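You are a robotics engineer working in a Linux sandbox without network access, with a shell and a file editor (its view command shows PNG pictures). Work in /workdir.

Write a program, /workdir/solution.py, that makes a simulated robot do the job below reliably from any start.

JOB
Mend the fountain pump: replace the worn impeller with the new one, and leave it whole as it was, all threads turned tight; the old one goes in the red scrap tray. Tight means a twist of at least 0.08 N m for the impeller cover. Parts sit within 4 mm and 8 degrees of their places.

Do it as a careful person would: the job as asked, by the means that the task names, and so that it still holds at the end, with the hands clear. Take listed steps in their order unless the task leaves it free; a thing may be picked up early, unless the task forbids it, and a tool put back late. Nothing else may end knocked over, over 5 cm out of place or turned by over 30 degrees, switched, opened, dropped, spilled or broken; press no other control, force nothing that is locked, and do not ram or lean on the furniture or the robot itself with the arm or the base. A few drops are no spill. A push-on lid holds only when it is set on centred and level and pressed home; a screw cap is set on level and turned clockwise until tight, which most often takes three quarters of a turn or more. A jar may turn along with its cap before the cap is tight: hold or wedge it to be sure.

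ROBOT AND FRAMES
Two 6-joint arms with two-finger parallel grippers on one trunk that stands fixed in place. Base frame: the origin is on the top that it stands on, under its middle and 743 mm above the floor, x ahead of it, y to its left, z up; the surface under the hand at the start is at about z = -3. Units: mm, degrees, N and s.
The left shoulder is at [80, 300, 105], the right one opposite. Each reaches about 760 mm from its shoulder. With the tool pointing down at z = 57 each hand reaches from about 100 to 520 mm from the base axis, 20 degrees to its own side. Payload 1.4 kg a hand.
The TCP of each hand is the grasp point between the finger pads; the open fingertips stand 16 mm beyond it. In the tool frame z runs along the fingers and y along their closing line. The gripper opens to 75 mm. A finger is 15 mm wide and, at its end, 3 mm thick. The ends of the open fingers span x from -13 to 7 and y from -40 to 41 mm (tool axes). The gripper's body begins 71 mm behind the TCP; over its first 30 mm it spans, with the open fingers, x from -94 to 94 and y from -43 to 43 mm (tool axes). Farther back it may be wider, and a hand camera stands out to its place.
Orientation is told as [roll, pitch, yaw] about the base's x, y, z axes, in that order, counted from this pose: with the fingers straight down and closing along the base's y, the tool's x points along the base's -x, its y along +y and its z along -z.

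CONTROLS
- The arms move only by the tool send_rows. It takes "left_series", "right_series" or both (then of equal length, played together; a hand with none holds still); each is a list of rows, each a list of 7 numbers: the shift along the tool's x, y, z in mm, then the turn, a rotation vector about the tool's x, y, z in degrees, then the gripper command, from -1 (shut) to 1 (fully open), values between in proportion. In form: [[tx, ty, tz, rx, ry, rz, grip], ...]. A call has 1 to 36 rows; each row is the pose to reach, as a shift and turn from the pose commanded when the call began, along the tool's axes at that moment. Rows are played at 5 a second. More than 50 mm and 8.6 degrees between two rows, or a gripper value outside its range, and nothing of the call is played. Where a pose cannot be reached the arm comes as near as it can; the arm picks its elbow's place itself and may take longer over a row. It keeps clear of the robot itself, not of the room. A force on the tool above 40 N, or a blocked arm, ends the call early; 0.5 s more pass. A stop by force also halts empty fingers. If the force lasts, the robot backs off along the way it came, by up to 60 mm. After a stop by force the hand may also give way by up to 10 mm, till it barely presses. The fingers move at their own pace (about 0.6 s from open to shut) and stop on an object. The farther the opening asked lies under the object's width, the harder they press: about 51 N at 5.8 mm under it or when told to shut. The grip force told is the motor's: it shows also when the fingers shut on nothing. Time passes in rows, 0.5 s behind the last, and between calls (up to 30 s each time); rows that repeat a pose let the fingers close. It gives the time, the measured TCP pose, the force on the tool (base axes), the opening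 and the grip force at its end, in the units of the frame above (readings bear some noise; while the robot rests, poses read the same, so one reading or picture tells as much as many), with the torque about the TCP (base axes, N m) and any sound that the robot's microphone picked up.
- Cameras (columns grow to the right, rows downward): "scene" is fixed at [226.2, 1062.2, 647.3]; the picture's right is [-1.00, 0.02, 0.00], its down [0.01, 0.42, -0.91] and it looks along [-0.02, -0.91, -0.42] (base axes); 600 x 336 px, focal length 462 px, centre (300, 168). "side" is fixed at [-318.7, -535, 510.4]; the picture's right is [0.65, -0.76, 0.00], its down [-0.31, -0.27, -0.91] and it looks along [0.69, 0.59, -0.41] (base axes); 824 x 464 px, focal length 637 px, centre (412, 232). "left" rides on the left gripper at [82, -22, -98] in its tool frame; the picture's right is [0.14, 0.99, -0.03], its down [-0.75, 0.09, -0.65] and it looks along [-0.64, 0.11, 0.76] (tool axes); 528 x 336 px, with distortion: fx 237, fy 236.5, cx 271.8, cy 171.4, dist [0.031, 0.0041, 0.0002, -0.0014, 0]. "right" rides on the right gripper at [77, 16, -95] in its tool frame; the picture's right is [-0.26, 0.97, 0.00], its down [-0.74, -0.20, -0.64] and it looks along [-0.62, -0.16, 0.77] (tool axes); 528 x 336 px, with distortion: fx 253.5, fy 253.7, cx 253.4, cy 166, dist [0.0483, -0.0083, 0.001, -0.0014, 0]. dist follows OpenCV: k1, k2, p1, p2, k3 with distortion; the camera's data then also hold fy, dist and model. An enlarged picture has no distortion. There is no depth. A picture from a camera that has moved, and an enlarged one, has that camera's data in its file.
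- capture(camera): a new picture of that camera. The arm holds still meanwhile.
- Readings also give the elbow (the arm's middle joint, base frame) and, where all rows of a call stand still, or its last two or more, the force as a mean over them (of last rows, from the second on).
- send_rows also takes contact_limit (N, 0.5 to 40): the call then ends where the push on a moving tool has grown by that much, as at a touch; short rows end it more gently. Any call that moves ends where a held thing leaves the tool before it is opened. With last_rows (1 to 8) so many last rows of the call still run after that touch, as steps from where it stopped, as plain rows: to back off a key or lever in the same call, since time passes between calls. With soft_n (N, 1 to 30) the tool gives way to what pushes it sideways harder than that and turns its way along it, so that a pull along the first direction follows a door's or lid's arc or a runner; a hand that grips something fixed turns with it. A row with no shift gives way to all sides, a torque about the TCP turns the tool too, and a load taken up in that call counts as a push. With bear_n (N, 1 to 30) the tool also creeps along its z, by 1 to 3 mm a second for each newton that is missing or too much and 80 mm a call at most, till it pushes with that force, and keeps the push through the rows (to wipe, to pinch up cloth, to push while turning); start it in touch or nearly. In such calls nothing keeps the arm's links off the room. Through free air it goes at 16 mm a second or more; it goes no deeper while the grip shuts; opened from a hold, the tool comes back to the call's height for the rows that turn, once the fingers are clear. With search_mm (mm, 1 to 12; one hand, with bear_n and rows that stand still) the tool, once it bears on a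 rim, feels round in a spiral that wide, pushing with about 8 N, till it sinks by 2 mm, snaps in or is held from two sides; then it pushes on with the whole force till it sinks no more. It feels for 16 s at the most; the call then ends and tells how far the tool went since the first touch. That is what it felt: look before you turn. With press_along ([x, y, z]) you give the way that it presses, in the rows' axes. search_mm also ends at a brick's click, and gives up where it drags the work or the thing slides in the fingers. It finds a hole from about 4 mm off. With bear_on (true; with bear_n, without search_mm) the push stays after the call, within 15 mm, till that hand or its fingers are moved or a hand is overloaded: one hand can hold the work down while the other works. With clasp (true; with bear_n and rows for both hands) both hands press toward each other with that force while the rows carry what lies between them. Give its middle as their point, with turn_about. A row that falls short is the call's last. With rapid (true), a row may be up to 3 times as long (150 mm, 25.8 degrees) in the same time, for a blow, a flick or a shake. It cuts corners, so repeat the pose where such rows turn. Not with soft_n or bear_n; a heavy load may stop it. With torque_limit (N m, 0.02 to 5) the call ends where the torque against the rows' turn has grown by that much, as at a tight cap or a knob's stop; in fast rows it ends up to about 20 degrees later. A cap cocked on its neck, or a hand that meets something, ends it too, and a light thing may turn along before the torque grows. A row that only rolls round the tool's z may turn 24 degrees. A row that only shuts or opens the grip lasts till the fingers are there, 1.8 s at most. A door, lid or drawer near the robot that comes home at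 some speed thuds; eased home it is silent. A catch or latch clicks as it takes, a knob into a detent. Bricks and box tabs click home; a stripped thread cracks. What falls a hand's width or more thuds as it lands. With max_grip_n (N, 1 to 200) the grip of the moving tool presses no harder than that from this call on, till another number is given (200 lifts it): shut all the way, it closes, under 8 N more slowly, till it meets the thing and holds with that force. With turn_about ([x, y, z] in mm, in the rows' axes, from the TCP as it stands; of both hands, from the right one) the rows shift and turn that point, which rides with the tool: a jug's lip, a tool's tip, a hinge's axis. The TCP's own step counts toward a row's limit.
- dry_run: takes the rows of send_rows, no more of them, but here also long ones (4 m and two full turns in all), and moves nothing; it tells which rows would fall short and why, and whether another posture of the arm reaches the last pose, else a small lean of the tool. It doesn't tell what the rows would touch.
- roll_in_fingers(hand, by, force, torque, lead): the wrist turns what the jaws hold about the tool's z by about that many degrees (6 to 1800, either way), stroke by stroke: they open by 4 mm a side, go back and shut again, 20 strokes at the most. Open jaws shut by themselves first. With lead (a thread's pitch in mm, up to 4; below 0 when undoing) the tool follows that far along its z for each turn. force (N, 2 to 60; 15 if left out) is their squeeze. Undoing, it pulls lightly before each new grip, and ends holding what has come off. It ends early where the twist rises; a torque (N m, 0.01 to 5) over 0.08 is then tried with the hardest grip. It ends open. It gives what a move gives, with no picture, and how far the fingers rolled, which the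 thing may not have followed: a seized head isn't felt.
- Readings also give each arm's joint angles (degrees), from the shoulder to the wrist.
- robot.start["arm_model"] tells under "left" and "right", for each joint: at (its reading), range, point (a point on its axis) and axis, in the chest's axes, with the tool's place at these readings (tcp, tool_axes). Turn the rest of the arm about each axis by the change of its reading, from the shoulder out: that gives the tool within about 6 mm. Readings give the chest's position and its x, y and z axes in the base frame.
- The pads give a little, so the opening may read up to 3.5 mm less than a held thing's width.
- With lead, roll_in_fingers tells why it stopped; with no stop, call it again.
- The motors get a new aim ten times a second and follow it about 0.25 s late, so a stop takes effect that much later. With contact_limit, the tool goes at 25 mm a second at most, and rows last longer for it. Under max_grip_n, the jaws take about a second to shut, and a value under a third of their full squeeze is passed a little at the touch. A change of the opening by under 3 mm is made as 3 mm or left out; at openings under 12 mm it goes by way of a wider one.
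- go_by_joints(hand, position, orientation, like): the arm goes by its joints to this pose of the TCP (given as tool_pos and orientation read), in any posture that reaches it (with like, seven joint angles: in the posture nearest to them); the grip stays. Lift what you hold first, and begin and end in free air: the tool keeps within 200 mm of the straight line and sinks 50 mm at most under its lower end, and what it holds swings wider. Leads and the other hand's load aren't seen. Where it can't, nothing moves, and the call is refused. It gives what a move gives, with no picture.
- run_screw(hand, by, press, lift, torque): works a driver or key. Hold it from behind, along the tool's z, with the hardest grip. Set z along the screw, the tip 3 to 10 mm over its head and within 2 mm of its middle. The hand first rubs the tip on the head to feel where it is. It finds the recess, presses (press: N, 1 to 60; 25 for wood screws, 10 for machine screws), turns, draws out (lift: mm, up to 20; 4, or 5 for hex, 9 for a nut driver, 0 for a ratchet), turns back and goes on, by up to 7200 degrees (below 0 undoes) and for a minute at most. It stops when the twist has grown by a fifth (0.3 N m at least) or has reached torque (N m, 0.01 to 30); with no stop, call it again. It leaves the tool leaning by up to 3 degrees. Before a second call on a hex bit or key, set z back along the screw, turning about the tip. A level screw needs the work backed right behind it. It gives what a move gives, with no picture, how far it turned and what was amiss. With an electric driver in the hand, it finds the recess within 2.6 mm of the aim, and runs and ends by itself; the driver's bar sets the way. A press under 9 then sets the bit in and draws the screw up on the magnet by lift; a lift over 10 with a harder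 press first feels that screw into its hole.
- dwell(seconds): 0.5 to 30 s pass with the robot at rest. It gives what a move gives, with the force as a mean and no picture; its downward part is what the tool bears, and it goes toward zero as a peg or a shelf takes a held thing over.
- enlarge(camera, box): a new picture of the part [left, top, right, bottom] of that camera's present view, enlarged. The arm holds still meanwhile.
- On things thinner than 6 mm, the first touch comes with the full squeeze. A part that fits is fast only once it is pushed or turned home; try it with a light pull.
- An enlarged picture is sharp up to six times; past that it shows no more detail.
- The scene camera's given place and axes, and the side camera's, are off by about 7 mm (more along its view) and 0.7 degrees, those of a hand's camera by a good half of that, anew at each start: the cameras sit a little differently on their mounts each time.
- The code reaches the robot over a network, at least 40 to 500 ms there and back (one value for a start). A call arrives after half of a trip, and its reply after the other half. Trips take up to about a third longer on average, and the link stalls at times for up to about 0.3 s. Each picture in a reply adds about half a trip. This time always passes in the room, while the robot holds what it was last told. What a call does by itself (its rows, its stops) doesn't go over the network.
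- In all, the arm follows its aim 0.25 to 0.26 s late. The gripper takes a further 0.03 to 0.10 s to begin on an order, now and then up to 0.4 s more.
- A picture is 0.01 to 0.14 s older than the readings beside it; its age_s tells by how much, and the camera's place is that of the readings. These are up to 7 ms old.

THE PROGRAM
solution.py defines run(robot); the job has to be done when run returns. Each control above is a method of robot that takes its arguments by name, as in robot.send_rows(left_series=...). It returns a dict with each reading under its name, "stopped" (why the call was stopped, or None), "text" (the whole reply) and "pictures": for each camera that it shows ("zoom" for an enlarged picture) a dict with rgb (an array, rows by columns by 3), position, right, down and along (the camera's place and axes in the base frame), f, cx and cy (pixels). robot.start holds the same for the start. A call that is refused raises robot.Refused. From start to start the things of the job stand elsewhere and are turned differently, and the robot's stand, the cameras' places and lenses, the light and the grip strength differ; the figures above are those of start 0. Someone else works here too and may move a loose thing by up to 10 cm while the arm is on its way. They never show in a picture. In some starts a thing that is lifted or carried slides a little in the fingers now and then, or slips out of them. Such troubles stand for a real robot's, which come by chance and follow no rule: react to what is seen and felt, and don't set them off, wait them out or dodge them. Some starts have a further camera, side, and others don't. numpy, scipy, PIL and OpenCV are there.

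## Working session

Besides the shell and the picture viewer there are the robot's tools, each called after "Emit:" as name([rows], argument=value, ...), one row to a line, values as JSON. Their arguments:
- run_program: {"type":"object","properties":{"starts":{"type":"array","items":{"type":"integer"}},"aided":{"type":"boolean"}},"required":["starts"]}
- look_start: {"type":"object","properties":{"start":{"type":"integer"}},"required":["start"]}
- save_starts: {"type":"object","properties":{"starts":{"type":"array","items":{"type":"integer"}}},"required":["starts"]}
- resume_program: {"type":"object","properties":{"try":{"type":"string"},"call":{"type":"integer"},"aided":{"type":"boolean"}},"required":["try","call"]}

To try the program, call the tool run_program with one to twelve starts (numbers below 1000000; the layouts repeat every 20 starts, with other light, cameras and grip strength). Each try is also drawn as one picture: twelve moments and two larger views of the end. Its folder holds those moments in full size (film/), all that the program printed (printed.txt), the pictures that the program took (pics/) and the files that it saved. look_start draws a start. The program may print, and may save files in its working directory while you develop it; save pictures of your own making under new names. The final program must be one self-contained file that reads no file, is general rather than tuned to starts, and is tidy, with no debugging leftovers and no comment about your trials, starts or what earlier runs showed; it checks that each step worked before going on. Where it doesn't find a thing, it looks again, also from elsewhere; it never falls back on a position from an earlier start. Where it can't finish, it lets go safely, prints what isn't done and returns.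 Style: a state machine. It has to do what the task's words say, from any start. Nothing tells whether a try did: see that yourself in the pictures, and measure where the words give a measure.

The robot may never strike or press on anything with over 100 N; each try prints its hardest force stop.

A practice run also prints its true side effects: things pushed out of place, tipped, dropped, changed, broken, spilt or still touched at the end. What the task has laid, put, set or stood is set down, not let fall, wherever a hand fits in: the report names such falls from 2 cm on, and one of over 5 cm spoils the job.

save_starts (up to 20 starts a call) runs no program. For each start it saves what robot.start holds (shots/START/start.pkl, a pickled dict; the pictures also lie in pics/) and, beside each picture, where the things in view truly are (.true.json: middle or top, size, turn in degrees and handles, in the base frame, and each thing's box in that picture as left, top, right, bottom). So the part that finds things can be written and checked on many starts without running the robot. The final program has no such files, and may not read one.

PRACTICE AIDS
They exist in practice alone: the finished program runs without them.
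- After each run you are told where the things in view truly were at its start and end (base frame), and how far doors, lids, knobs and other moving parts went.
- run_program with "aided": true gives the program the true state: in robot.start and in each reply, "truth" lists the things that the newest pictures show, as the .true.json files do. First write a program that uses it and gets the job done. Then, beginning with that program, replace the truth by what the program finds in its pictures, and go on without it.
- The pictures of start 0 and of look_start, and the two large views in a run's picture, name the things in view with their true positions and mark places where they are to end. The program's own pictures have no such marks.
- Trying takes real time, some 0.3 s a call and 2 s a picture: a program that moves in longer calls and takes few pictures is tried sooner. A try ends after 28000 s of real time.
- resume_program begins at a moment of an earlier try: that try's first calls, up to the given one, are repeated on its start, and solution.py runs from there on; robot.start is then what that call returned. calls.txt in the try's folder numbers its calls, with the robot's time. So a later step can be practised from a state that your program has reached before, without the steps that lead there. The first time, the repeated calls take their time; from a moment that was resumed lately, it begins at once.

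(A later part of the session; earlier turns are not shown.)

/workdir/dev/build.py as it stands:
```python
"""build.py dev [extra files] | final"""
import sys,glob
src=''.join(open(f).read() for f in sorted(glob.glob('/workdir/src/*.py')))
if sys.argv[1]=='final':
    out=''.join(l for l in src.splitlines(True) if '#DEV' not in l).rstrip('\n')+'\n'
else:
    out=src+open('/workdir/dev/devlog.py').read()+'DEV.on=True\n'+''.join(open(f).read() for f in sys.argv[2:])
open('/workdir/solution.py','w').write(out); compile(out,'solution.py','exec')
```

```bash
cd /workdir && ls && wc -l src/*.py && cat dev/devlog.py && cat dev/resume.py && cat /tmp/x.py
```

```text
dev
pics
runs
shots
solution.py
src
start0
  114 src/a_head.py
   64 src/b_shape.py
  129 src/c_parts.py
  254 src/d_view.py
  227 src/e_arm.py
   64 src/f_eye.py
  106 src/g_bench.py
  478 src/h_hand.py
  320 src/i_job.py
 1756 total
import pickle as _pk, time as _time, traceback as _tb
np.set_printoptions(precision=2,suppress=True,linewidth=200)
class DEV:
    log=None; calls=0; t=0; truth={}; n=0; on=False
def dev_log(*a,level=1):
    if not DEV.on: return
    if DEV.log is None: DEV.log=open('log.txt','w')
    print(' ' if level==1 else '~',DEV.calls,*[round(float(x),2) if isinstance(x,(float,np.floating)) else x for x in a],file=DEV.log,flush=True)
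def dev_reply(control,args,reply):
    DEV.calls+=1; DEV.t=reply.get('t',DEV.t)
    for t in reply.get('truth') or []: DEV.truth[t['name']]=t
    x=[l for l in reply['text'].split('\n') if l and not l.startswith(('t:','left_','right_','chest','left joints','right joints'))]
    if x and control!='enlarge': dev_log('   TEXT',x)
def dev_draw(v,items,size=(400,340),txt=''):
    px=[]
    for sh,pose in items:
        P,p,_,_=v.edges(sh,pose,sh.width/25); px.append(p[~v.blind(P)])
    a=np.vstack(px); a=a[v.contains(a,-20)]
    if len(a)<3: a=np.array([[0,0],v.size])
    c=(a.min(0)+a.max(0))/2; k=min(np.array(size)/(1.3*(a.max(0)-a.min(0))+30)); o=np.array(size)/2-k*c
    im=cv2.warpAffine(np.ascontiguousarray(v.rgb[...,::-1]),np.c_[np.eye(2)*k,o],size,flags=cv2.INTER_CUBIC); im=(255*np.clip(im/max(1,np.percentile(im,99.5)),0,1)**.7).astype(np.uint8)
    for p,col in zip(px,[(0,0,255),(0,255,255),(255,0,255),(255,255,0)]):
        for u in p: cv2.circle(im,tuple(int(round(a*16)) for a in np.clip(u*k+o,-50,2000)),12,col,-1,cv2.LINE_AA,4)
    cv2.putText(im,txt,(4,14),0,.45,(0,255,255),1,cv2.LINE_AA)
    return im
def dev_name(shape): return getattr(shape,'name',str(shape.width))
def dev_pack(v): return dict(rgb=v.rgb,cam=(v.camera.p,v.camera.R),f=v.focal,c=v.centre,screens=[(dict(vars(s)),p.p,p.R) for s,p in v.screens],truth=dict(DEV.truth))
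def dev_unshape(d): s=Shape.__new__(Shape); vars(s).update(d); return s
def dev_unpack(d):
    v=View(d['rgb'],Pose(*d['cam']),d['f'],d['c'],[(dev_unshape(s),Pose(p,R)) for s,p,R in d['screens']]); v.d=d; return v
def dev_view(v,name):
    if not DEV.on: return
    _pk.dump(dev_pack(v),open(f'v{DEV.calls:03d}_{name}.pkl','wb')); cv2.imwrite(f'v{DEV.calls:03d}_{name}.jpg',v.rgb[...,::-1])
def dev_fit(v,shape,guess,fit,args):
    if not DEV.on: return
    DEV.n+=1; n=f'f{DEV.calls:03d}_{DEV.n}_{dev_name(shape)}'
    dev_log('   fit',n,'q',fit.quality,'at',fit.pose.p,'d',fit.pose.p-guess.p,'tilt',np.degrees(fit.pose.axis[:2]))
    _pk.dump(dict(dev_pack(v),shape=dict(vars(shape)),guess=(guess.p,guess.R),fit=(fit.pose.p,fit.pose.R),q=fit.quality,args=args),open(n+'.pkl','wb'))
    cv2.imwrite(n+'.jpg',dev_draw(v,[(shape,fit.pose)],txt=f'{n} q{fit.quality:.2f}'))
def dev_truth(*ks): dev_log('   TRUTH',[(k,t['centre'],t['tilt'],t['yaw']) for k,t in DEV.truth.items() if 'centre' in t and any(a in k for a in ks)])
def dev_snap(hand,name):
    if not DEV.on: return
    c=hand.bench.seat(MOTOR); v=hand.eye.look(c.at([0,0,35]),50); n=f's{DEV.calls:03d}_{name}'
    cv2.imwrite(n+'.jpg',dev_draw(v,[(hand.part.shape,hand.held),(WELL.shape,c)],txt=n))
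def dev_state(job,name):
    if not DEV.on: return
    dev_log('STATE',name,job.steps and job.part.name,'t',DEV.t,'cpu',round(_time.process_time())); P=lambda p:p and (p.p.tolist(),p.R.tolist())
    d=dict(arm_model=job.link.readings['arm_model'],chest=job.link.readings['chest position'],calls=DEV.calls,state=name,steps=len(job.steps),surveyed=job.surveyed,hand=job.hands.index(job.hand),stack=[p.name for p in job.bench.stack],places={k.name:P(v) for k,v in job.bench.places.items()},
      hands=[dict(cal=h.calibrated,part=h.part and h.part.name,grasp=P(h.grasp),mount=P(h.eye.mount),lens=(P(h.eye.lens.camera),float(h.eye.lens.focal),h.eye.lens.centre.tolist()),offsets=h.arm.offsets.tolist(),shift=h.arm.shift.tolist(),aim=h.arm.aim.tolist(),grip=float(h.arm.grip)) for h in job.hands])
    if name in('locate','recover','put_on','scrap','put_aside','tighten'): open(f'state_{DEV.calls:03d}_{name}.txt','w').write(repr(d))
def dev_restore(robot,d):
    parts={p.name:p for p in (CAGE,COVER,BUSH,WORN,NEW,WELL,MOTOR,TRAY)}; P=lambda a:a and Pose(a[0],np.array(a[1]))
    robot.start.setdefault('arm_model',d['arm_model']); robot.start.setdefault('chest position',d['chest'])
    robot.start['pictures']={s:dict(rgb=np.zeros((336,528,3),np.uint8),position=[0,0,0],right=[1,0,0],down=[0,1,0],along=[0,0,1],f=1,cx=0,cy=0) for s in('left','right')}
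    job=Job(robot); DEV.calls=d['calls']; job.bench.stack=[parts[n] for n in d['stack']]; job.bench.places={parts[k]:P(v) for k,v in d['places'].items()}
    for h,e in zip(job.hands,d['hands']):
        h.calibrated=e['cal']; h.part=parts.get(e['part']); h.grasp=P(e['grasp']); h.eye.mount=P(e['mount']); h.eye.lens=View(h.eye.lens.rgb,P(e['lens'][0]),*e['lens'][1:])
        a=h.arm; a.offsets,a.shift,a.aim,a.grip=np.array(e['offsets']),np.array(e['shift']),np.array(e['aim']),e['grip']
    job.steps=STEPS[-d['steps']:]; job.surveyed=d['surveyed']; job.hand=job.hands[d['hand']]; DEV.first=d['state']
    return job
def dev_trouble(e):
    dev_log('TROUBLE',repr(e),' '.join(f'{f.name}:{f.lineno}' for f in _tb.extract_tb(e.__traceback__)[1:]))
    if not isinstance(e,Setback): print('BUG',' '.join(f'{f.name}:{f.lineno}' for f in _tb.extract_tb(e.__traceback__)[1:]))
"""resume.py statefile [state] [extra.py]: build solution.py that resumes there"""
import sys,pickle,re,os,subprocess
f=sys.argv[1]; d=eval(open(f).read().replace('np.True_','True').replace('np.False_','False'))
if 'arm_model' not in d:
    s=pickle.load(open('/workdir/shots/%s/start.pkl'%re.search(r'start(\d+)',f).group(1),'rb')); d['arm_model']=s['arm_model']; d['chest']=s['chest position']
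if len(sys.argv)>2 and sys.argv[2]!='-': d['state']=sys.argv[2]
open('/tmp/res.py','w').write(f'\nDEV_D={d!r}\ndef run(robot): dev_restore(robot,DEV_D).run()\n')
subprocess.run(['python3','/workdir/dev/build.py','dev','/tmp/res.py']+sys.argv[3:]); print('try',os.path.basename(os.path.dirname(f)),'call',d['calls'])
def run(robot):
    job=dev_restore(robot,DEV_D)
    for h in job.hands: h.arm.aim=h.arm.read_joints(); dev_log('opening',h.arm.opening)
    job.run()
```

```bash
cd /workdir && cat src/i_job.py
```

```text
# --------------------------------------------------------------------- job

TAKE_OFF, SCRAP, FIT = "take off", "scrap", "fit"
STEPS = [(TAKE_OFF, CAGE), (TAKE_OFF, COVER), (TAKE_OFF, BUSH), (SCRAP, WORN),
         (FIT, NEW), (FIT, BUSH), (FIT, COVER), (FIT, CAGE)]
PATIENCE = 12   # setbacks that one step may have
REACH = 520     # no hand works farther than this from the foot of its arm
STROKE = 100    # the hand turns the cover between this yaw and its opposite
TIGHT = 0.27    # N m by which the cover's twist has to grow beyond its drag

# Where a hand looks from, round by round: bearing, reach, height and lean.
LOOKOUTS = ([(35, 200, 195, 15)],
            [(0, 150, 135, 3), (65, 150, 135, 3)],
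            [(0, 240, 195, 15), (25, 320, 180, 15), (45, 360, 175, 15), (65, 320, 180, 15)])


class Job:
    """The state machine. Each state is a method that returns the next one, or raises Setback."""

    def __init__(self, robot):
        self.link, self.bench = Link(robot), Bench()
        self.hands = [Hand(self.link, side, self.bench) for side in ("left", "right")]
        self.hand = self.hands[0]
        self.steps = list(STEPS)
        self.surveyed = False
        self.setbacks = 0
        self.plan = None
        self.takers = []    # the hands that have to reach the part where it is set down

    def run(self):
        state = self.survey
        state = getattr(self, getattr(DEV, "first", "survey"))  #DEV
        while state:
            dev_state(self, state.__name__)  #DEV
            try:
                state = state()
            except Exception as trouble:
                print(f"{state.__name__}: {trouble}")
                dev_trouble(trouble)  #DEV
                self.setbacks += 1
                state = self.recover if self.setbacks <= PATIENCE else self.finish

    @property
    def action(self):
        return self.steps[0][0]

    @property
    def part(self):
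        return self.steps[0][1]

    # -- finding things

    def use(self, hand):
        """Move the other hand out of this one's way."""
        for other in self.hands:
            if other is not hand:
                other.rest()
        return hand

    def nearest(self, *points):
        return sorted(self.hands, key=lambda hand: max(hand.distance(point) for point in points))

    def look_on_shaft(self, part):
        """The fit of a part that is somewhere along the shaft, or None."""
        seat = self.bench.seat(part)
        hand = self.use(self.nearest(seat.p)[0])
        hand.face(part, Pose(self.bench.mouth(part)))
        fits = [hand.measure(part, seat.raised(height), 3, 2, 3)
                for height in np.arange(0, part.mouth - part.seat + 3, 6)]
        fit = max(fits, key=lambda fit: fit.quality)
        return fit if fit.quality > FOUND + 0.1 and self.bench.on_shaft(fit.pose) else None

    def look_round(self, part, fallen):
        """The fit of a part, looked for with each hand and from several places, or None."""
        known = self.bench.places.get(part)
        hands = self.nearest(known.p if known else self.hand.arm.foot)
        for lookouts, hand in product(LOOKOUTS, sorted(hands, key=lambda hand: not hand.calibrated)):
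            for pose in filter(None, (hand.lookout(*lookout) for lookout in lookouts)):
                self.use(hand).travel(pose)
                fit = hand.spot(part, fallen)
                if fit:
                    return fit
        return None

    def search(self, part):
        loose = self.bench.is_loose(part)
        fit = self.look_on_shaft(part) if loose and self.surveyed and part is self.part else None
        fit = fit or self.look_round(part, fallen=loose and (self.surveyed or self.setbacks > 0))
        if not fit:
            raise Setback(f"the {part.name} is nowhere to be seen")
        self.bench.note(part, fit.pose)
        if part in self.bench.stack and self.surveyed:
            self.find_nozzle()

    def find_nozzle(self):
        """See which way the pump's body lies from its shaft."""
        place = self.bench.places[MOTOR]
        hand = self.use(self.nearest(place.p)[0])
        hand.face(MOTOR)
        place.R = hand.measure(MOTOR, place, 1, rise=0.5).pose.levelled.R

    def find(self, part):
        """Look closely at a part with the working hand, and search for it if it is not where it was."""
        for _ in range(3):
            self.use(self.hand).face(part)
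            fit = self.hand.sight(part, 16)
            if fit:
                return fit
            self.search(part)
        raise Setback(f"the {part.name} cannot be made out")

    def way(self):
        """How far the part has to be lifted, and the points that it has to be taken to after that."""
        place, mouth = self.bench.places[self.part], self.bench.mouth(self.part)
        height = mouth[2] + 14 - place.p[2] if self.bench.on_shaft(place) else 30
        tray = self.bench.places[TRAY].p
        if self.action == TAKE_OFF or self.takers:
            return height, []
        return height, [tray, tray + 45 * UP] if self.action == SCRAP else [mouth + 22 * UP, self.bench.seat(self.part).p]

    def vane_pairs(self, fit):
        """The headings of the opposite vanes to take an impeller by. Of the worn one, only whole ones will do."""
        whole = fit.shown[-24:].reshape(2, 3, 4).mean(2).min(0)
        pairs = heading(fit.pose.R[:, 0]) + 60 * np.argsort(-whole)
        dev_log("  vanes", self.part.name, np.sort(whole)[::-1], (pairs - heading(self.bench.places[MOTOR].R[:, 0])) % 180)  #DEV
        if self.hand.fumbles:
            return pairs[[(self.hand.fumbles - 1) % 3]]
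        return pairs if self.part is NEW else pairs[:2]

    def plan_for(self, fit):
        """How the working hand can take the part, as it has just seen it, or None."""
        hand, part = self.hand, self.part
        if fit.pose.upright:
            return hand.plan_grip(part, *self.way(), self.vane_pairs(fit) if part.shape.period else None)
        tray = self.bench.places[TRAY].at(TRAY_FLOOR * UP)
        if part is WORN and not self.takers:
            return hand.plan_turn(part, [tray], [fit.pose.tilt])
        tilts = (0, 10, 18, part.lying, part.lying + 15, part.lying + 30)
        return hand.plan_turn(part, hand.spots(part, *self.takers), tilts)

    # -- states

    def survey(self):
        """Find the pump, calibrate both hands on it, then find the other things."""
        for hand in self.hands:
            if not self.bench.places:
                hand.arm.line(Pose(hand.arm.foot + [200, 0, 145], hand.arm.pose.R), step=25)
            hand.rest()
        self.search(CAGE)
        for hand in self.hands:
            if not hand.calibrated:
                self.use(hand).calibrate()
            if not hand.calibrated and self.setbacks < 2:
                raise Setback(f"the {hand.arm.side} hand's views of the pump do not agree")
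        drift = np.mean([hand.arm.shift for hand in self.hands], axis=0) * [1, 1, 0]
        for hand in self.hands:
            hand.arm.shift -= drift
        self.bench.note(CAGE, self.bench.places[CAGE].shifted(-drift))
        self.find_nozzle()
        with suppress(Setback):
            self.search(LEAFLET)
        self.search(NEW)
        self.search(TRAY)
        self.surveyed, self.setbacks = True, 0
        return self.locate

    def locate(self):
        """Find the part of the present step, and choose the hand and the grip for it.

        Where no hand can take it all the way, one passes it to the other by way of the table.
        """
        if self.part not in self.bench.places:
            self.search(self.part)
        for self.takers in ([], self.hands):
            points = self.bench.places[self.part].p, *self.way()[1]
            for self.hand in self.nearest(*points):
                has_room = points[1:] or len(self.hand.spots(self.part)) > 1
                if has_room and max(map(self.hand.distance, points)) < REACH:
                    fit = self.find(self.part)
                    self.plan = self.plan_for(fit)
                    if self.plan:
                        return self.grip if fit.pose.upright else self.pick_up_fallen
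        raise Setback(f"neither hand can get at the {self.part.name}")

    def pick_up_fallen(self):
        """Stand a fallen part up, or lay it so that it can be stood up next. The worn impeller goes in the tray."""
        pose, spot, R = self.plan
        self.hand.seize(self.part, pose)
        self.hand.lift(30)
        if self.bench.in_tray(spot):
            self.hand.set_down(self.find(TRAY).pose.at(TRAY_FLOOR * UP), R)
            return self.check_scrapped
        self.hand.set_down(spot, R)
        self.bench.take(self.part)
        fit = self.hand.spot(self.part, fallen=True)
        if fit:
            self.bench.note(self.part, fit.pose)
        return self.retry

    def grip(self):
        self.hand.seize(self.part, self.plan)
        return self.unscrew if self.part is COVER and self.bench.on_shaft(self.hand.held) else self.lift

    def unscrew(self):
        """Turn the cover back, pulling lightly, until it comes up."""
        hand = self.hand
        for _ in range(8):
            if hand.comes_up(10):
                hand.twist(-hand.yaw, force=0)
                self.bench.places[COVER] = hand.held
                return self.lift
            hand.regrip(-STROKE)
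            for by in (4, 6, 10, *[20] * 6):
                if hand.twist(by, force=-2) > 0.55:
                    break
        raise Setback(f"the {COVER.name} does not come off")

    def lift(self):
        self.hand.lift(self.way()[0])
        if self.action == TAKE_OFF or self.takers:
            return self.put_aside
        return self.scrap if self.action == SCRAP else self.put_on

    def put_aside(self):
        self.use(self.hand).park(*self.takers)
        if not self.hand.sight(self.part, 8):
            raise Setback(f"the {self.part.name} does not stand where it was set down")
        return self.advance if self.action == TAKE_OFF else self.retry

    def scrap(self):
        self.hand.set_down(self.find(TRAY).pose.at(TRAY_FLOOR * UP))
        return self.check_scrapped

    def check_scrapped(self):
        self.find(TRAY)
        if not self.bench.in_tray(WORN.footing((self.hand.sight(WORN, 12) or self.find(WORN)).pose)):
            raise Setback(f"the {WORN.name} is not in the tray")
        return self.advance

    def put_on(self):
        """Bring the held part over the shaft and start it on, feeling round if it catches."""
        self.find(self.bench.stack[-1])
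        self.hand.travel(self.hand.fitting(self.bench.mouth(self.part) + 20 * UP))
        outward = 1.4 * unit((self.hand.held.p - self.hand.arm.foot) * [1, 1, 0])
        for miss in (0 * outward, *(turn(UP * angle) @ outward for angle in (0, 180, 90, 270))):
            if self.hand.thread(miss):
                return self.press_home
        raise Setback(f"the {self.part.name} does not go onto the pump")

    def press_home(self):
        snapped = self.hand.press_home()
        if self.part is CAGE and not snapped:
            if self.hand.comes_up(7):
                raise Setback(f"the {CAGE.name} does not hold")
            self.hand.press_home()
        return self.tighten if self.part is COVER else self.check_seated

    def tighten(self):
        """Turn the cover clockwise, in shorter steps as it stiffens, until it is tight."""
        hand, felt = self.hand, [0.08] * 3
        for _ in range(4):
            while hand.yaw > -STROKE:
                drag = np.percentile(felt, 40)
                felt.append(hand.twist(-2.5 if max(felt[-2:]) > drag + 0.06 else -6, force=4))
                if felt[-1] > drag + TIGHT:
                    dev_log("  tight", drag, np.array(felt[-12:]))  #DEV
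                    return self.check_seated
            hand.regrip(STROKE)
        raise Setback(f"the {COVER.name} does not get tight")

    def check_seated(self):
        self.hand.release()
        seat = self.bench.seat(self.part)
        fit = self.hand.measure(self.part, Pose(seat.p, self.bench.places[self.part].R), 5, 2, 3)
        dev_log("  seated", self.part.name, fit.quality, fit.pose.p - seat.p, fit.pose.tilt)  #DEV
        if fit.quality < FOUND or fit.pose.p[2] > seat.p[2] + 2.2 or fit.pose.tilt > 4:
            raise Setback(f"the {self.part.name} is not down on its seat")
        self.bench.stack.append(self.part)
        self.bench.note(self.part, fit.pose)
        return self.advance

    def advance(self):
        self.steps.pop(0)
        self.setbacks = 0
        return self.locate if self.steps else self.finish

    def retry(self):
        self.setbacks += 1
        return self.locate if self.setbacks <= PATIENCE else self.finish

    def recover(self):
        """Get clear after a setback. A part that is still held is set down, to be gripped afresh."""
        for hand in self.hands:
            hand.withdraw()
        if not self.surveyed:
            return self.survey
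        if self.hand.part:
            return self.scrap if self.action == SCRAP and self.setbacks < 4 and not self.takers else self.put_aside
        return self.locate

    def finish(self):
        """Leave the hands empty and clear, and tell what is not done."""
        for hand in self.hands:
            with suppress(Exception):
                hand.withdraw()
                if hand.part:
                    hand.park()
            with suppress(Exception):
                if hand.part:
                    hand.lower(hand.resting(hand.part.footing(hand.held) * [1, 1, 0], hand.arm.pose.R), 2)
                    hand.release()
                hand.rest()
        undone = ", ".join(f"{action} the {part.name}" for action, part in self.steps)
        print(f"Not done: {undone}." if undone else "The pump is mended.")


def run(robot):
    Job(robot).run()
```

```bash
cd /workdir && cat src/h_hand.py
```

```text
# ------------------------------------------------------------------- hands

FOUND = 0.33    # least quality of a fit that counts as a sighting where a thing is expected
SURE = 0.45     # the same where it is not
LEANS = (15, 20, 25, 30, 35)
YAWS = (0, 20, -20, 40, -40, 65, -65, 90, -90)


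class Hand:
    """An arm with its camera, and what it can do with one part."""

    def __init__(self, link, side, bench):
        self.arm = Arm(link, side)
        self.eye = Eye(self.arm)
        self.bench = bench
        self.calibrated = False
        self.part = None    # what the fingers hold
        self.grasp = None   # its pose in the tool's frame
        self.fumbles = 0    # grips in a row that have failed

    @property
    def held(self):
        return self.arm.pose @ self.grasp

    def distance(self, point):
        return norm((point - self.arm.foot)[:2])

    # -- moving

    def body(self, opening):
        """Points, in the tool's frame, all over the fingers, gripper, camera and held part."""
        fingers = [np.vstack(np.linspace(c[:-4], c[4:], 5)) for c in finger_corners(opening)]
        points = [*fingers, box_corners((-94, -70, -45), range(-80, 81, 20), (-70,)),
                  box_corners((20, 45, 70, 100), (-38, 0, 38), (-80,))]
        if self.part:
            ring = [self.part.radius * turn(UP * angle)[0] for angle in range(0, 360, 45)]
            points += [self.grasp.at(ring + z * UP) for z in (0, self.part.height)]
        return np.vstack(points)

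    def is_free(self, pose, skip=()):
        """Whether the arm reaches a pose, and the hand could open there without touching a thing."""
        points = pose.at(self.body(self.gape(self.part)))
        return self.bench.clearance(points, [TRAY, *skip], -np.inf) > 5 and self.arm.solve(pose) is not None

    def lifted(self, pose, height):
        """Joint angles that raise a pose by a height, leaning the hand outward if it has to."""
        sideways = np.cross(unit((pose.p - self.arm.foot) * [1, 1, 0]), UP)
        for lean in range(0, 50, 8):
            q = self.arm.solve(Pose(pose.p + max(height, 0) * UP, turn(lean * sideways) @ pose.R), margin=1)
            if q is not None:
                return q
        return None

    def travel(self, goal):
        """Go to a pose by the lowest way that stays well clear of the things."""
        arm, body = self.arm, self.body(self.arm.opening)
        ends, last = (arm.pose, goal), arm.solve(goal, margin=1)
        if last is None:
            raise Setback(f"the {arm.side} hand cannot reach {goal.p.round()}")
        gaps = [self.bench.clearance(end.at(body)) for end in ends]
        best, most = None, -12
        for level in range(85 if norm((goal.p - ends[0].p)[:2]) > 90 else 10, 220, 25):
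            up, down = ([self.lifted(end, height) for height in np.arange(level - end.at(body)[:, 2].min(), 0, -40)]
                        for end in ends)
            stops = [q for q in (arm.joints, *up[::-1], *down, last) if q is not None]
            path = [q for a, b in zip(stops, stops[1:]) for q in np.linspace(a, b, 2 + int(abs(b - a).max() / 4.5))[1:]]
            spare = min(self.bench.clearance(pose.at(body))
                        - min(22, *(gap + 0.2 * norm(pose.p - end.p) for gap, end in zip(gaps, ends)))
                        for pose in map(arm.forward, path))
            if spare > most:
                best, most = path, spare
            if spare > -3:
                break
        if best is None:
            raise Setback(f"the {arm.side} hand has no clear way to {goal.p.round()}")
        arm.follow(best)

    def lookout(self, bearing, reach, height, lean):
        """A pose some degrees round toward the other arm, or None."""
        point = self.arm.foot + turn(-np.sign(self.arm.foot[1]) * bearing * UP) @ [reach, 0, height]
        poses = (self.arm.stance(point, lean + more) for more in range(0, 30, 5))
        return next((pose for pose in poses if self.arm.solve(pose) is not None), None)

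    def rest(self):
        goal = self.lookout(-5, 200, 195, 20)
        if norm(goal.p - self.arm.pose.p) > 30:
            self.travel(goal)

    # -- looking

    def screens(self, part, hand):
        held = [(self.part.shape, hand @ self.grasp)] if self.part not in (None, part) else []
        return self.bench.screens(part) + held

    def vantage(self, part, place, distance, leans=(15, 25, 35, 45), yaws=(0, 30, -30, 60, -60), gap=15):
        """A pose from which the camera sees a part well, or None."""
        centre, body = place.at([0, 0, part.height / 2]), self.body(self.arm.opening)
        best, most = None, 0.45
        for yaw, lean, (slant, aside) in product(yaws, leans, ((24, 0), (20, 0.35), (20, -0.35))):
            sight = unit(np.array([-np.tan(np.radians(slant)), aside, 1]))
            R = self.arm.stance(centre, lean, yaw).R
            pose = Pose(centre - R @ (self.eye.lens.camera.p * [1, 0, 1] + distance * sight), R)
            view = self.eye.placed(self.eye.lens, pose, self.screens(part, pose))
            points, pixels, _, _ = view.edges(part.shape, place, part.shape.width / 6)
            seen = (view.contains(pixels, 8) & ~view.blind(points)).mean()
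            room = min(self.bench.clearance(pose.at(body)), pose.at(body)[:, 2].min() - COVER.height)
            if seen > most and room > gap and self.arm.solve(pose) is not None:
                best, most = pose, seen + 0.1
        return best

    def face(self, part, place=None):
        """Go to where the camera sees a part."""
        for distance in np.array([0, 40, 90, 160]) + 160 + 1.3 * part.radius:
            pose = self.vantage(part, place or self.bench.places[part], distance)
            if pose:
                return self.travel(pose)
        raise Setback(f"the {self.arm.side} hand has no view of the {part.name}")

    def measure(self, part, guess, reach, tilt=0.4, rise=2.0):
        radius = np.hypot(part.radius, part.height / 2) + reach + 2 * rise
        view = self.eye.look(guess.at([0, 0, part.height / 2]), max(radius, 28), self.screens(part, self.arm.pose))
        return view.locate(part.shape, guess, reach, tilt, rise)

    def sight(self, part, reach):
        """Look for a part close to where it was; returns the fit if it is there."""
        place = self.bench.places[part]
        seated = part in self.bench.stack and part is not COVER
        fit = self.measure(part, place, reach, 0.4 if place.upright else 3, 0.5 if seated else 2)
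        if fit.quality < (FOUND if place.upright else SURE):
            return None
        self.bench.note(part, fit.pose)
        return fit

    def spot(self, part, fallen):
        """Look for a part in all that the camera sees now; returns the fit if it is there."""
        screens = self.screens(part, self.arm.pose)
        view = self.eye.look(screens=screens)
        dev_view(view, "search")  #DEV
        reach, tilt, rise = (7, 1, 4) if self.calibrated else (15, 4, 14)
        for tiles, attitudes in product(self.bench.surfaces(part, fallen), part.attitudes(fallen)):
            guesses = [guess for guess in view.scan(part.shape, attitudes, tiles)
                       if not self.bench.is_taken(guess, part)]
            for point in spaced(map(part.footing, guesses), min(part.radius + 10, 60), 4 if len(tiles) > 9 else 2):
                close = self.eye.look(point + part.height / 2 * UP, part.radius + 55, screens)
                dev_view(close, "close")  #DEV
                fit = best_of(close.locate(part.shape, guess, reach, tilt if guess.upright else 5, rise)
                              for guess in close.scan(part.shape, attitudes, point[None])[:2 + len(attitudes) // 8])
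                if fit and fit.quality > (FOUND if part is TRAY else SURE) and not self.bench.is_taken(fit.pose, part):
                    return fit
        return None

    def sees_hold(self):
        """See how the part lies in the fingers. Returns whether it was made out."""
        if self.arm.opening < 5:
            raise Setback(f"the {self.part.name} has slipped out of the fingers")
        for doubt, least in (((4, 1.5, 1), 0.42), ((12, 8, 5), 0.25)):
            fit = self.measure(self.part, self.held, *doubt)
            if fit.quality > least:
                self.grasp = self.arm.pose.inverse @ fit.pose
                return True
        return False

    def check_hold(self):
        if not self.sees_hold():
            raise Setback(f"the {self.part.name} is not in the fingers as it should be")

    def calibrate(self):
        """Learn how the arm and camera lie off their readings, from views of the fitted cage."""
        cage, fingers = self.bench.places[CAGE], self.eye.find_fingers()
        views = []

        def take_in(snap, q, *doubt):
            hand = self.arm.forward(q + self.arm.offsets)
            fit = self.eye.placed(snap, hand).locate(CAGE.shape, cage, *doubt)
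            return [(q, (hand @ self.eye.mount).inverse @ fit.pose.raised(45))] * int(fit.quality > FOUND)

        sightings = []
        for lean, yaw, nearest in ((20, 0, 300), (15, 0, 190), (15, 55, 180), (5, 100, 175),
                                   (15, -55, 180), (5, -100, 175), (30, 0, 175), (35, 0, 290)):
            poses = (self.vantage(CAGE, cage, distance, (lean, lean + 8, lean + 16), (yaw, 0.6 * yaw),
                                  gap=12 if sightings else 40) for distance in range(nearest, 330, 20))
            pose = next(filter(None, poses), None)
            if pose is None:
                continue
            self.travel(pose)
            snap = self.eye.snap(self.arm.pose.inverse.at(cage.at([0, 0, 35])), 60 if sightings else 85)
            views.append((snap, self.arm.read_joints()))
            sightings += take_in(*views[-1], *((12, 1.7, 5) if sightings else (40, 4, 12)))
            if sightings:
                self.eye.calibrate(sightings, fingers, cage.at([0, 0, 45]))
        sightings = [sighting for view in views for sighting in take_in(*view, 5, 1.5, 3)]
        self.calibrated = len(sightings) >= max(3, len(views) - 2) and fingers is not None
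        if self.calibrated:
            self.eye.calibrate(sightings, fingers, cage.at([0, 0, 45]))

    # -- gripping

    def gape(self, part):
        return min(2 * part.radius + 22, Arm.WIDEST)

    def plan_grip(self, part, lift, then, turns=None):
        """The hand's pose for a grip on an upright part, from which it can rise by lift and reach other places.

        turns are the headings that the fingers may close along; any will do if there are none.
        """
        arm, place = self.arm, self.bench.places[part]
        point, body = place.at([0, 0, part.hold]), self.body(self.gape(part))
        yaws = YAWS if turns is None else sorted(
            (wrap(angle - 90 - heading(point - arm.foot), 180) for angle in turns), key=abs)
        skip = [part, *self.bench.stack[1:]] if self.bench.on_shaft(place) else [part]
        widest = 2 if self.bench.on_shaft(place) else min(12, part.hold - 4)
        for gap, yaw, lean in product((widest, 0, -5), yaws, LEANS):
            pose = arm.stance(point, lean, yaw)
            stops = [[pose.shifted(-5 * UP)], [pose.shifted((lift + 12) * UP)]]
            stops += [[arm.stance(other + part.hold * UP, lean, angle) for angle in YAWS] for other in then]
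            if (self.bench.clearance(pose.at(body), skip) > gap
                    and all(any(arm.solve(way) is not None for way in stop) for stop in stops)):
                return pose
        return None

    def plan_turn(self, part, spots, tilts):
        """A grip on a fallen part, a spot for it, and the hand's turn that leaves it there at one of the tilts."""
        arm, place = self.arm, self.bench.places[part]
        body = self.body(self.gape(part))
        body = body[body[:, 2] < TIP[2] - 1]

        def works(pose):
            skip = [part, TRAY] if self.bench.in_tray(pose.at(TIP) * [1, 1, 0]) else [part]
            return (pose.tilt > 125 and self.bench.clearance(pose.at(body), skip) > 2
                    and all(arm.solve(pose.shifted(height * UP)) is not None for height in (60, -8)))

        turns = [turn([0, angle, 0]) @ turn(UP * half) @ FINGERS_DOWN
                 for angle in range(0, -181, -5) for half in (0, 180)]
        bearings = range(0, 360, 30) if place.tilt > 160 else [heading(place.axis)]
        rests = [part.resting(place.tilt, bearing).shifted(part.footing(place)) for bearing in bearings]
        starts = []
        for grip in (Pose(part.waist * UP - R @ (TIP - 5 * UP), R) for R in turns):
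            poses = sorted((rest @ grip for rest in rests), key=lambda pose: -pose.axis[0])
            starts += [(pose, grip) for pose in filter(works, poses)][:1]
        for tilt, spot, away in product(tilts, spots, sorted(range(-180, 180, 15), key=abs)):
            end = part.resting(tilt, heading(arm.foot - spot) + away).shifted(spot)
            ways = [(pose, end @ grip) for pose, grip in starts if works(end @ grip)]
            if ways:
                first, last = max(ways, key=lambda way: min(pose.tilt for pose in way))
                return first, spot, last.R
        return None

    def headroom(self, part, pose):
        """How far the hand has to rise from a pose for its fingers to be clear of a part."""
        return part.span(self.bench.places[part])[1] + 17 - pose.at(TIP)[2]

    def seize(self, part, pose):
        """Bring the open fingers round a part, at the pose planned for it, and shut them."""
        places, waist = self.bench.places, part.waist * UP
        offset = pose.at(TIP) - places[part].at(waist)
        self.arm.open(self.gape(part))
        self.travel(pose.shifted(self.headroom(part, pose) * UP))
        for height in (7, 0):
            if not self.sight(part, 6):
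                raise Setback(f"the {part.name} is no longer where it was")
            point = places[part].at(waist) + offset + height * UP
            if height:
                self.arm.line(Pose(point - pose.R @ TIP, pose.R), step=8)
            self.arm.settle(TIP, point, across=0.9, height=3 if height else 1.3)
        self.close_on(part)

    def close_on(self, part):
        before = self.arm.pose
        self.arm.shut(part.squeeze)
        dev_log("  shut on", part.name, self.arm.opening, "hand moved", self.arm.pose.p - before.p)  #DEV
        if not -4.5 < self.arm.opening - 2 * part.radius < 1.5:
            self.fumbles += 1
            raise Setback(f"the fingers did not close on the {part.name}")
        self.fumbles = 0
        grasp = before.inverse @ self.bench.places[part]
        self.part, self.grasp = part, grasp.shifted(-grasp.at(part.waist * UP) * [0, 1, 0])

    def comes_up(self, height):
        """Whether the held part follows a light pull."""
        before = self.arm.pose
        self.arm.line(before.shifted(height * UP), step=3, free=False)
        risen = self.arm.pose.p[2] - before.p[2]
        dev_log("  pull", height, risen)  #DEV
        self.arm.ease()
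        return risen > 0.6 * height

    def lift(self, height):
        """Take the held part straight up, pulling harder if it sits tight."""
        goal = self.arm.pose.shifted(height * UP)
        for more in (0, 20, 40):
            self.arm.line(goal.shifted(more * UP), step=5, free=False)
            if self.arm.pose.p[2] > goal.p[2] - 9:
                self.bench.take(self.part)
                self.arm.ease()
                return self.check_hold()
        raise Setback(f"the {self.part.name} does not come up")

    # -- setting down

    def resting(self, point, R):
        """The hand's pose, turned by R, that rests the held part on a point."""
        return Pose(point - self.part.footing(Pose(np.zeros(3), R) @ self.grasp), R)

    def carrying(self, point, yaw=0):
        """The hand's pose, at a yaw, that stands the held part upright on a point."""
        R = swing(self.held.axis, UP) @ self.arm.pose.R
        return self.resting(point, turn(UP * (heading(point - self.arm.foot) + yaw + 90 - heading(R[:, 1]))) @ R)

    def fitting(self, point):
        """The same at the pump, with the part turned as it was there, as far as the arm allows."""
        seat = self.bench.seat(self.part)
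        off = wrap(heading((self.carrying(point) @ self.grasp).inverse.R @ seat.R[:, 0]), self.part.shape.period or 360)
        ends = seat.p - 10 * UP, self.bench.mouth(self.part) + 25 * UP
        yaws = (yaw for yaw in np.linspace(np.clip(off, -40, 40), 0, 5)
                if all(self.is_free(self.carrying(end, yaw), self.bench.stack) for end in ends))
        return self.carrying(point, next(yaws, 0))

    def lower(self, goal, most):
        """Go straight down to a pose, pushing harder, up to most, where the held part drags.

        Returns whether the hand got there or the part snapped in.
        """
        force = 0
        for _ in range(30):
            left = self.arm.pose.p[2] - goal.p[2]
            if left < 0 or "snap" in self.arm.line(goal.shifted((left - 6) * UP), step=2.5,
                                                   force=-force * UP, free=False):
                return True
            dev_log("   lower", force, self.arm.pose.p - goal.p, "F", self.arm.reading("wrist_force"), level=2)  #DEV
            if self.arm.pose.p[2] - goal.p[2] > left - 2 - force / 10:
                if force >= most:
                    break
                force = min(most, 2 * force + 3, force + 6)
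        return False

    def release(self):
        """Let go of the part where it rests, and rise clear of it."""
        part = self.part
        self.arm.ease()
        self.bench.note(part, self.held)
        self.part = None
        self.arm.open(self.gape(part))
        above = self.arm.pose.shifted(self.headroom(part, self.arm.pose) * UP)
        if self.arm.solve(above) is None:
            above = self.arm.stance(above.at(TIP), 185 - above.tilt)
        self.arm.line(above, step=8)

    def set_down(self, point, R=None):
        """Rest the held part on a level surface, upright unless the hand's turn R is given, and let go of it."""
        def poses(height):
            if R is not None:
                return [self.resting(point + height * UP, R)]
            return [*(self.carrying(point + height * UP, yaw) for yaw in YAWS),
                    self.resting(point + height * UP, self.arm.stance(point, 20).R)]

        free = [self.is_free(low) and self.is_free(high) for low, high in zip(poses(-8), poses(50))]
        choice = np.argmax(free)
        self.travel(poses(30)[choice])
        self.sees_hold()
        self.arm.line(poses(8)[choice], step=8)
        self.lower(poses(-25)[choice], 2)
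        dev_log("  down", self.part.footing(self.held) - point)  #DEV
        if self.part.footing(self.held)[2] > point[2] + 9:
            raise Setback(f"the {self.part.name} does not get down to its place")
        self.release()

    def spots(self, part, *others):
        """Places where this hand has room to set a part down, within reach of the other hands too."""
        body = self.body(self.gape(part))
        spots = self.bench.free_spots(part, [hand.arm.foot for hand in (self, *others)])
        poses = (self.arm.stance(spot + part.hold * UP, LEANS[0]) for spot in spots)
        return spaced((spot for spot, pose in zip(spots, poses)
                       if self.bench.clearance(pose.at(body), [part], floor=-np.inf) > 15), 45, 6)

    def bareness(self, spot):
        """The share of the table round a spot that the camera shows bare."""
        self.face(PATCH, Pose(spot))
        view = self.eye.look(screens=self.screens(PATCH, self.arm.pose))
        dev_view(view, "spot")  #DEV
        points, pixels, _, _ = view.edges(PATCH.shape, Pose(spot), 4)
        u, v = np.rint(pixels[view.contains(pixels) & ~view.blind(points)]).astype(int).T
        dev_log("  spot", spot, view.bare_map[v, u].mean())  #DEV
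        return view.bare_map[v, u].mean()

    def park(self, *others):
        """Set the held part down on a bare piece of the table, where the other hands reach it too."""
        best, most = None, 0.7
        for spot in self.spots(self.part, *others):
            bareness = self.bareness(spot)
            if bareness > most:
                best, most = spot, bareness
            if most > 0.93:
                break
        if best is None:
            raise Setback(f"there is no bare place for the {self.part.name}")
        self.set_down(best)

    def withdraw(self):
        """Stop pushing and get clear of the work. A part that is well onto the shaft is left on it."""
        arm, part = self.arm, self.part
        arm.ease()
        if part and arm.opening < 5:
            self.bench.take(part)
            self.part = None
        if not self.part:
            if arm.grip < 0:
                arm.open(arm.opening + 22)
        elif self.bench.on_shaft(self.held) and self.held.p[2] < DECK + part.mouth - 8:
            self.release()

    # -- working at the pump

    def thread(self, miss):
        """Start the held part onto the pump, aiming off the axis by miss. Returns whether it went on."""
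        arm, part = self.arm, self.part
        arm.line(self.fitting(self.bench.mouth(part) + 7 * UP), step=6)
        for _ in range(2):
            self.check_hold()
            any(self.sight(other, 4) for other in self.bench.stack[:0:-1][:2])
            mouth = self.bench.mouth(part) + miss
            arm.settle(self.grasp.p, mouth + 5 * UP, across=0.35 + part.radius / 70, height=2.0)
        dev_log("  over mouth", self.held.p - mouth, np.degrees(self.held.axis[:2]))  #DEV
        dev_snap(self, "over")  #DEV
        q = arm.joints
        stroke = np.eye(6)[1] * (mouth[2] - 7 - self.held.p[2]) / arm.chain.slopes(q, self.grasp.p)[1][2, 1]
        arm.follow(list(np.linspace(q, q + stroke, 6)[1:]), free=False)
        self.lower(self.carrying(np.r_[self.held.p[:2], mouth[2] - 9], self.yaw), 14)
        arm.ease()
        self.check_hold()
        dev_log("  threaded", self.held.p - mouth, np.degrees(self.held.axis[:2]))  #DEV
        return self.held.p[2] < mouth[2] - 4.5 and norm((self.held.p - mouth + miss)[:2]) < 4

    def press_home(self):
        """Lower the held part along the shaft and press it onto its seat. Returns whether it snapped in."""
        seat = self.carrying(self.bench.seat(self.part).p, self.yaw)
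        if not self.lower(seat.shifted(7 * UP), 21):
            raise Setback(f"the {self.part.name} sticks on its way down")
        snapped = self.lower(seat.shifted(-40 * UP), self.part.push)
        self.arm.ease()
        self.check_hold()
        dev_log("  pressed", snapped, self.held.p - self.bench.seat(self.part).p, np.degrees(self.held.axis[:2]))  #DEV
        return snapped

    @property
    def yaw(self):
        """How far the hand is turned about the upright from pointing outward."""
        pose = self.arm.pose
        return wrap(heading(pose.R[:, 1]) - 90 - heading(pose.at(TIP) - self.arm.foot))

    def twist(self, by, force):
        """Turn the held cover along its thread, bearing down with a force. Returns the twist felt, in N m."""
        axis = np.r_[self.bench.seat(COVER).p[:2], self.held.p[2]]
        yaw = self.yaw
        path = self.arm.path([self.carrying(axis + UP * angle * LEAD / 360, yaw + angle)
                              for angle in np.linspace(0, by, 3 + int(abs(by) / 7))[1:]])
        self.arm.follow(path, force=-force * UP, free=False)
        felt = (np.sign(path[-1] - path[0]) * (path[-1] - self.arm.joints) * Arm.STIFFNESS)[5]
        dev_log("   twist", round(yaw), by, felt, self.held.p - self.bench.seat(COVER).p, "M", self.arm.reading("wrist_torque")[2], level=2)  #DEV
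        return felt

    def regrip(self, yaw):
        """Let go of the cover, turn the hand round it to a yaw and grip it again."""
        arm = self.arm
        arm.ease()
        self.bench.places[COVER] = self.held.levelled
        self.part = None
        arm.open()
        point = self.bench.seat(COVER).at([0, 0, COVER.hold + 5])
        yaws = np.linspace(self.yaw, yaw, 3 + int(abs(yaw - self.yaw) / 7))
        arm.follow(arm.path([arm.stance(point, LEANS[0], angle) for angle in yaws]))
        fit = self.sight(COVER, 5)
        if not fit:
            raise Setback(f"the {COVER.name} is no longer where it was")
        self.bench.places[COVER] = fit.pose.levelled
        arm.settle(TIP, fit.pose.at([0, 0, COVER.hold]), across=0.9, height=2)
        self.close_on(COVER)
```

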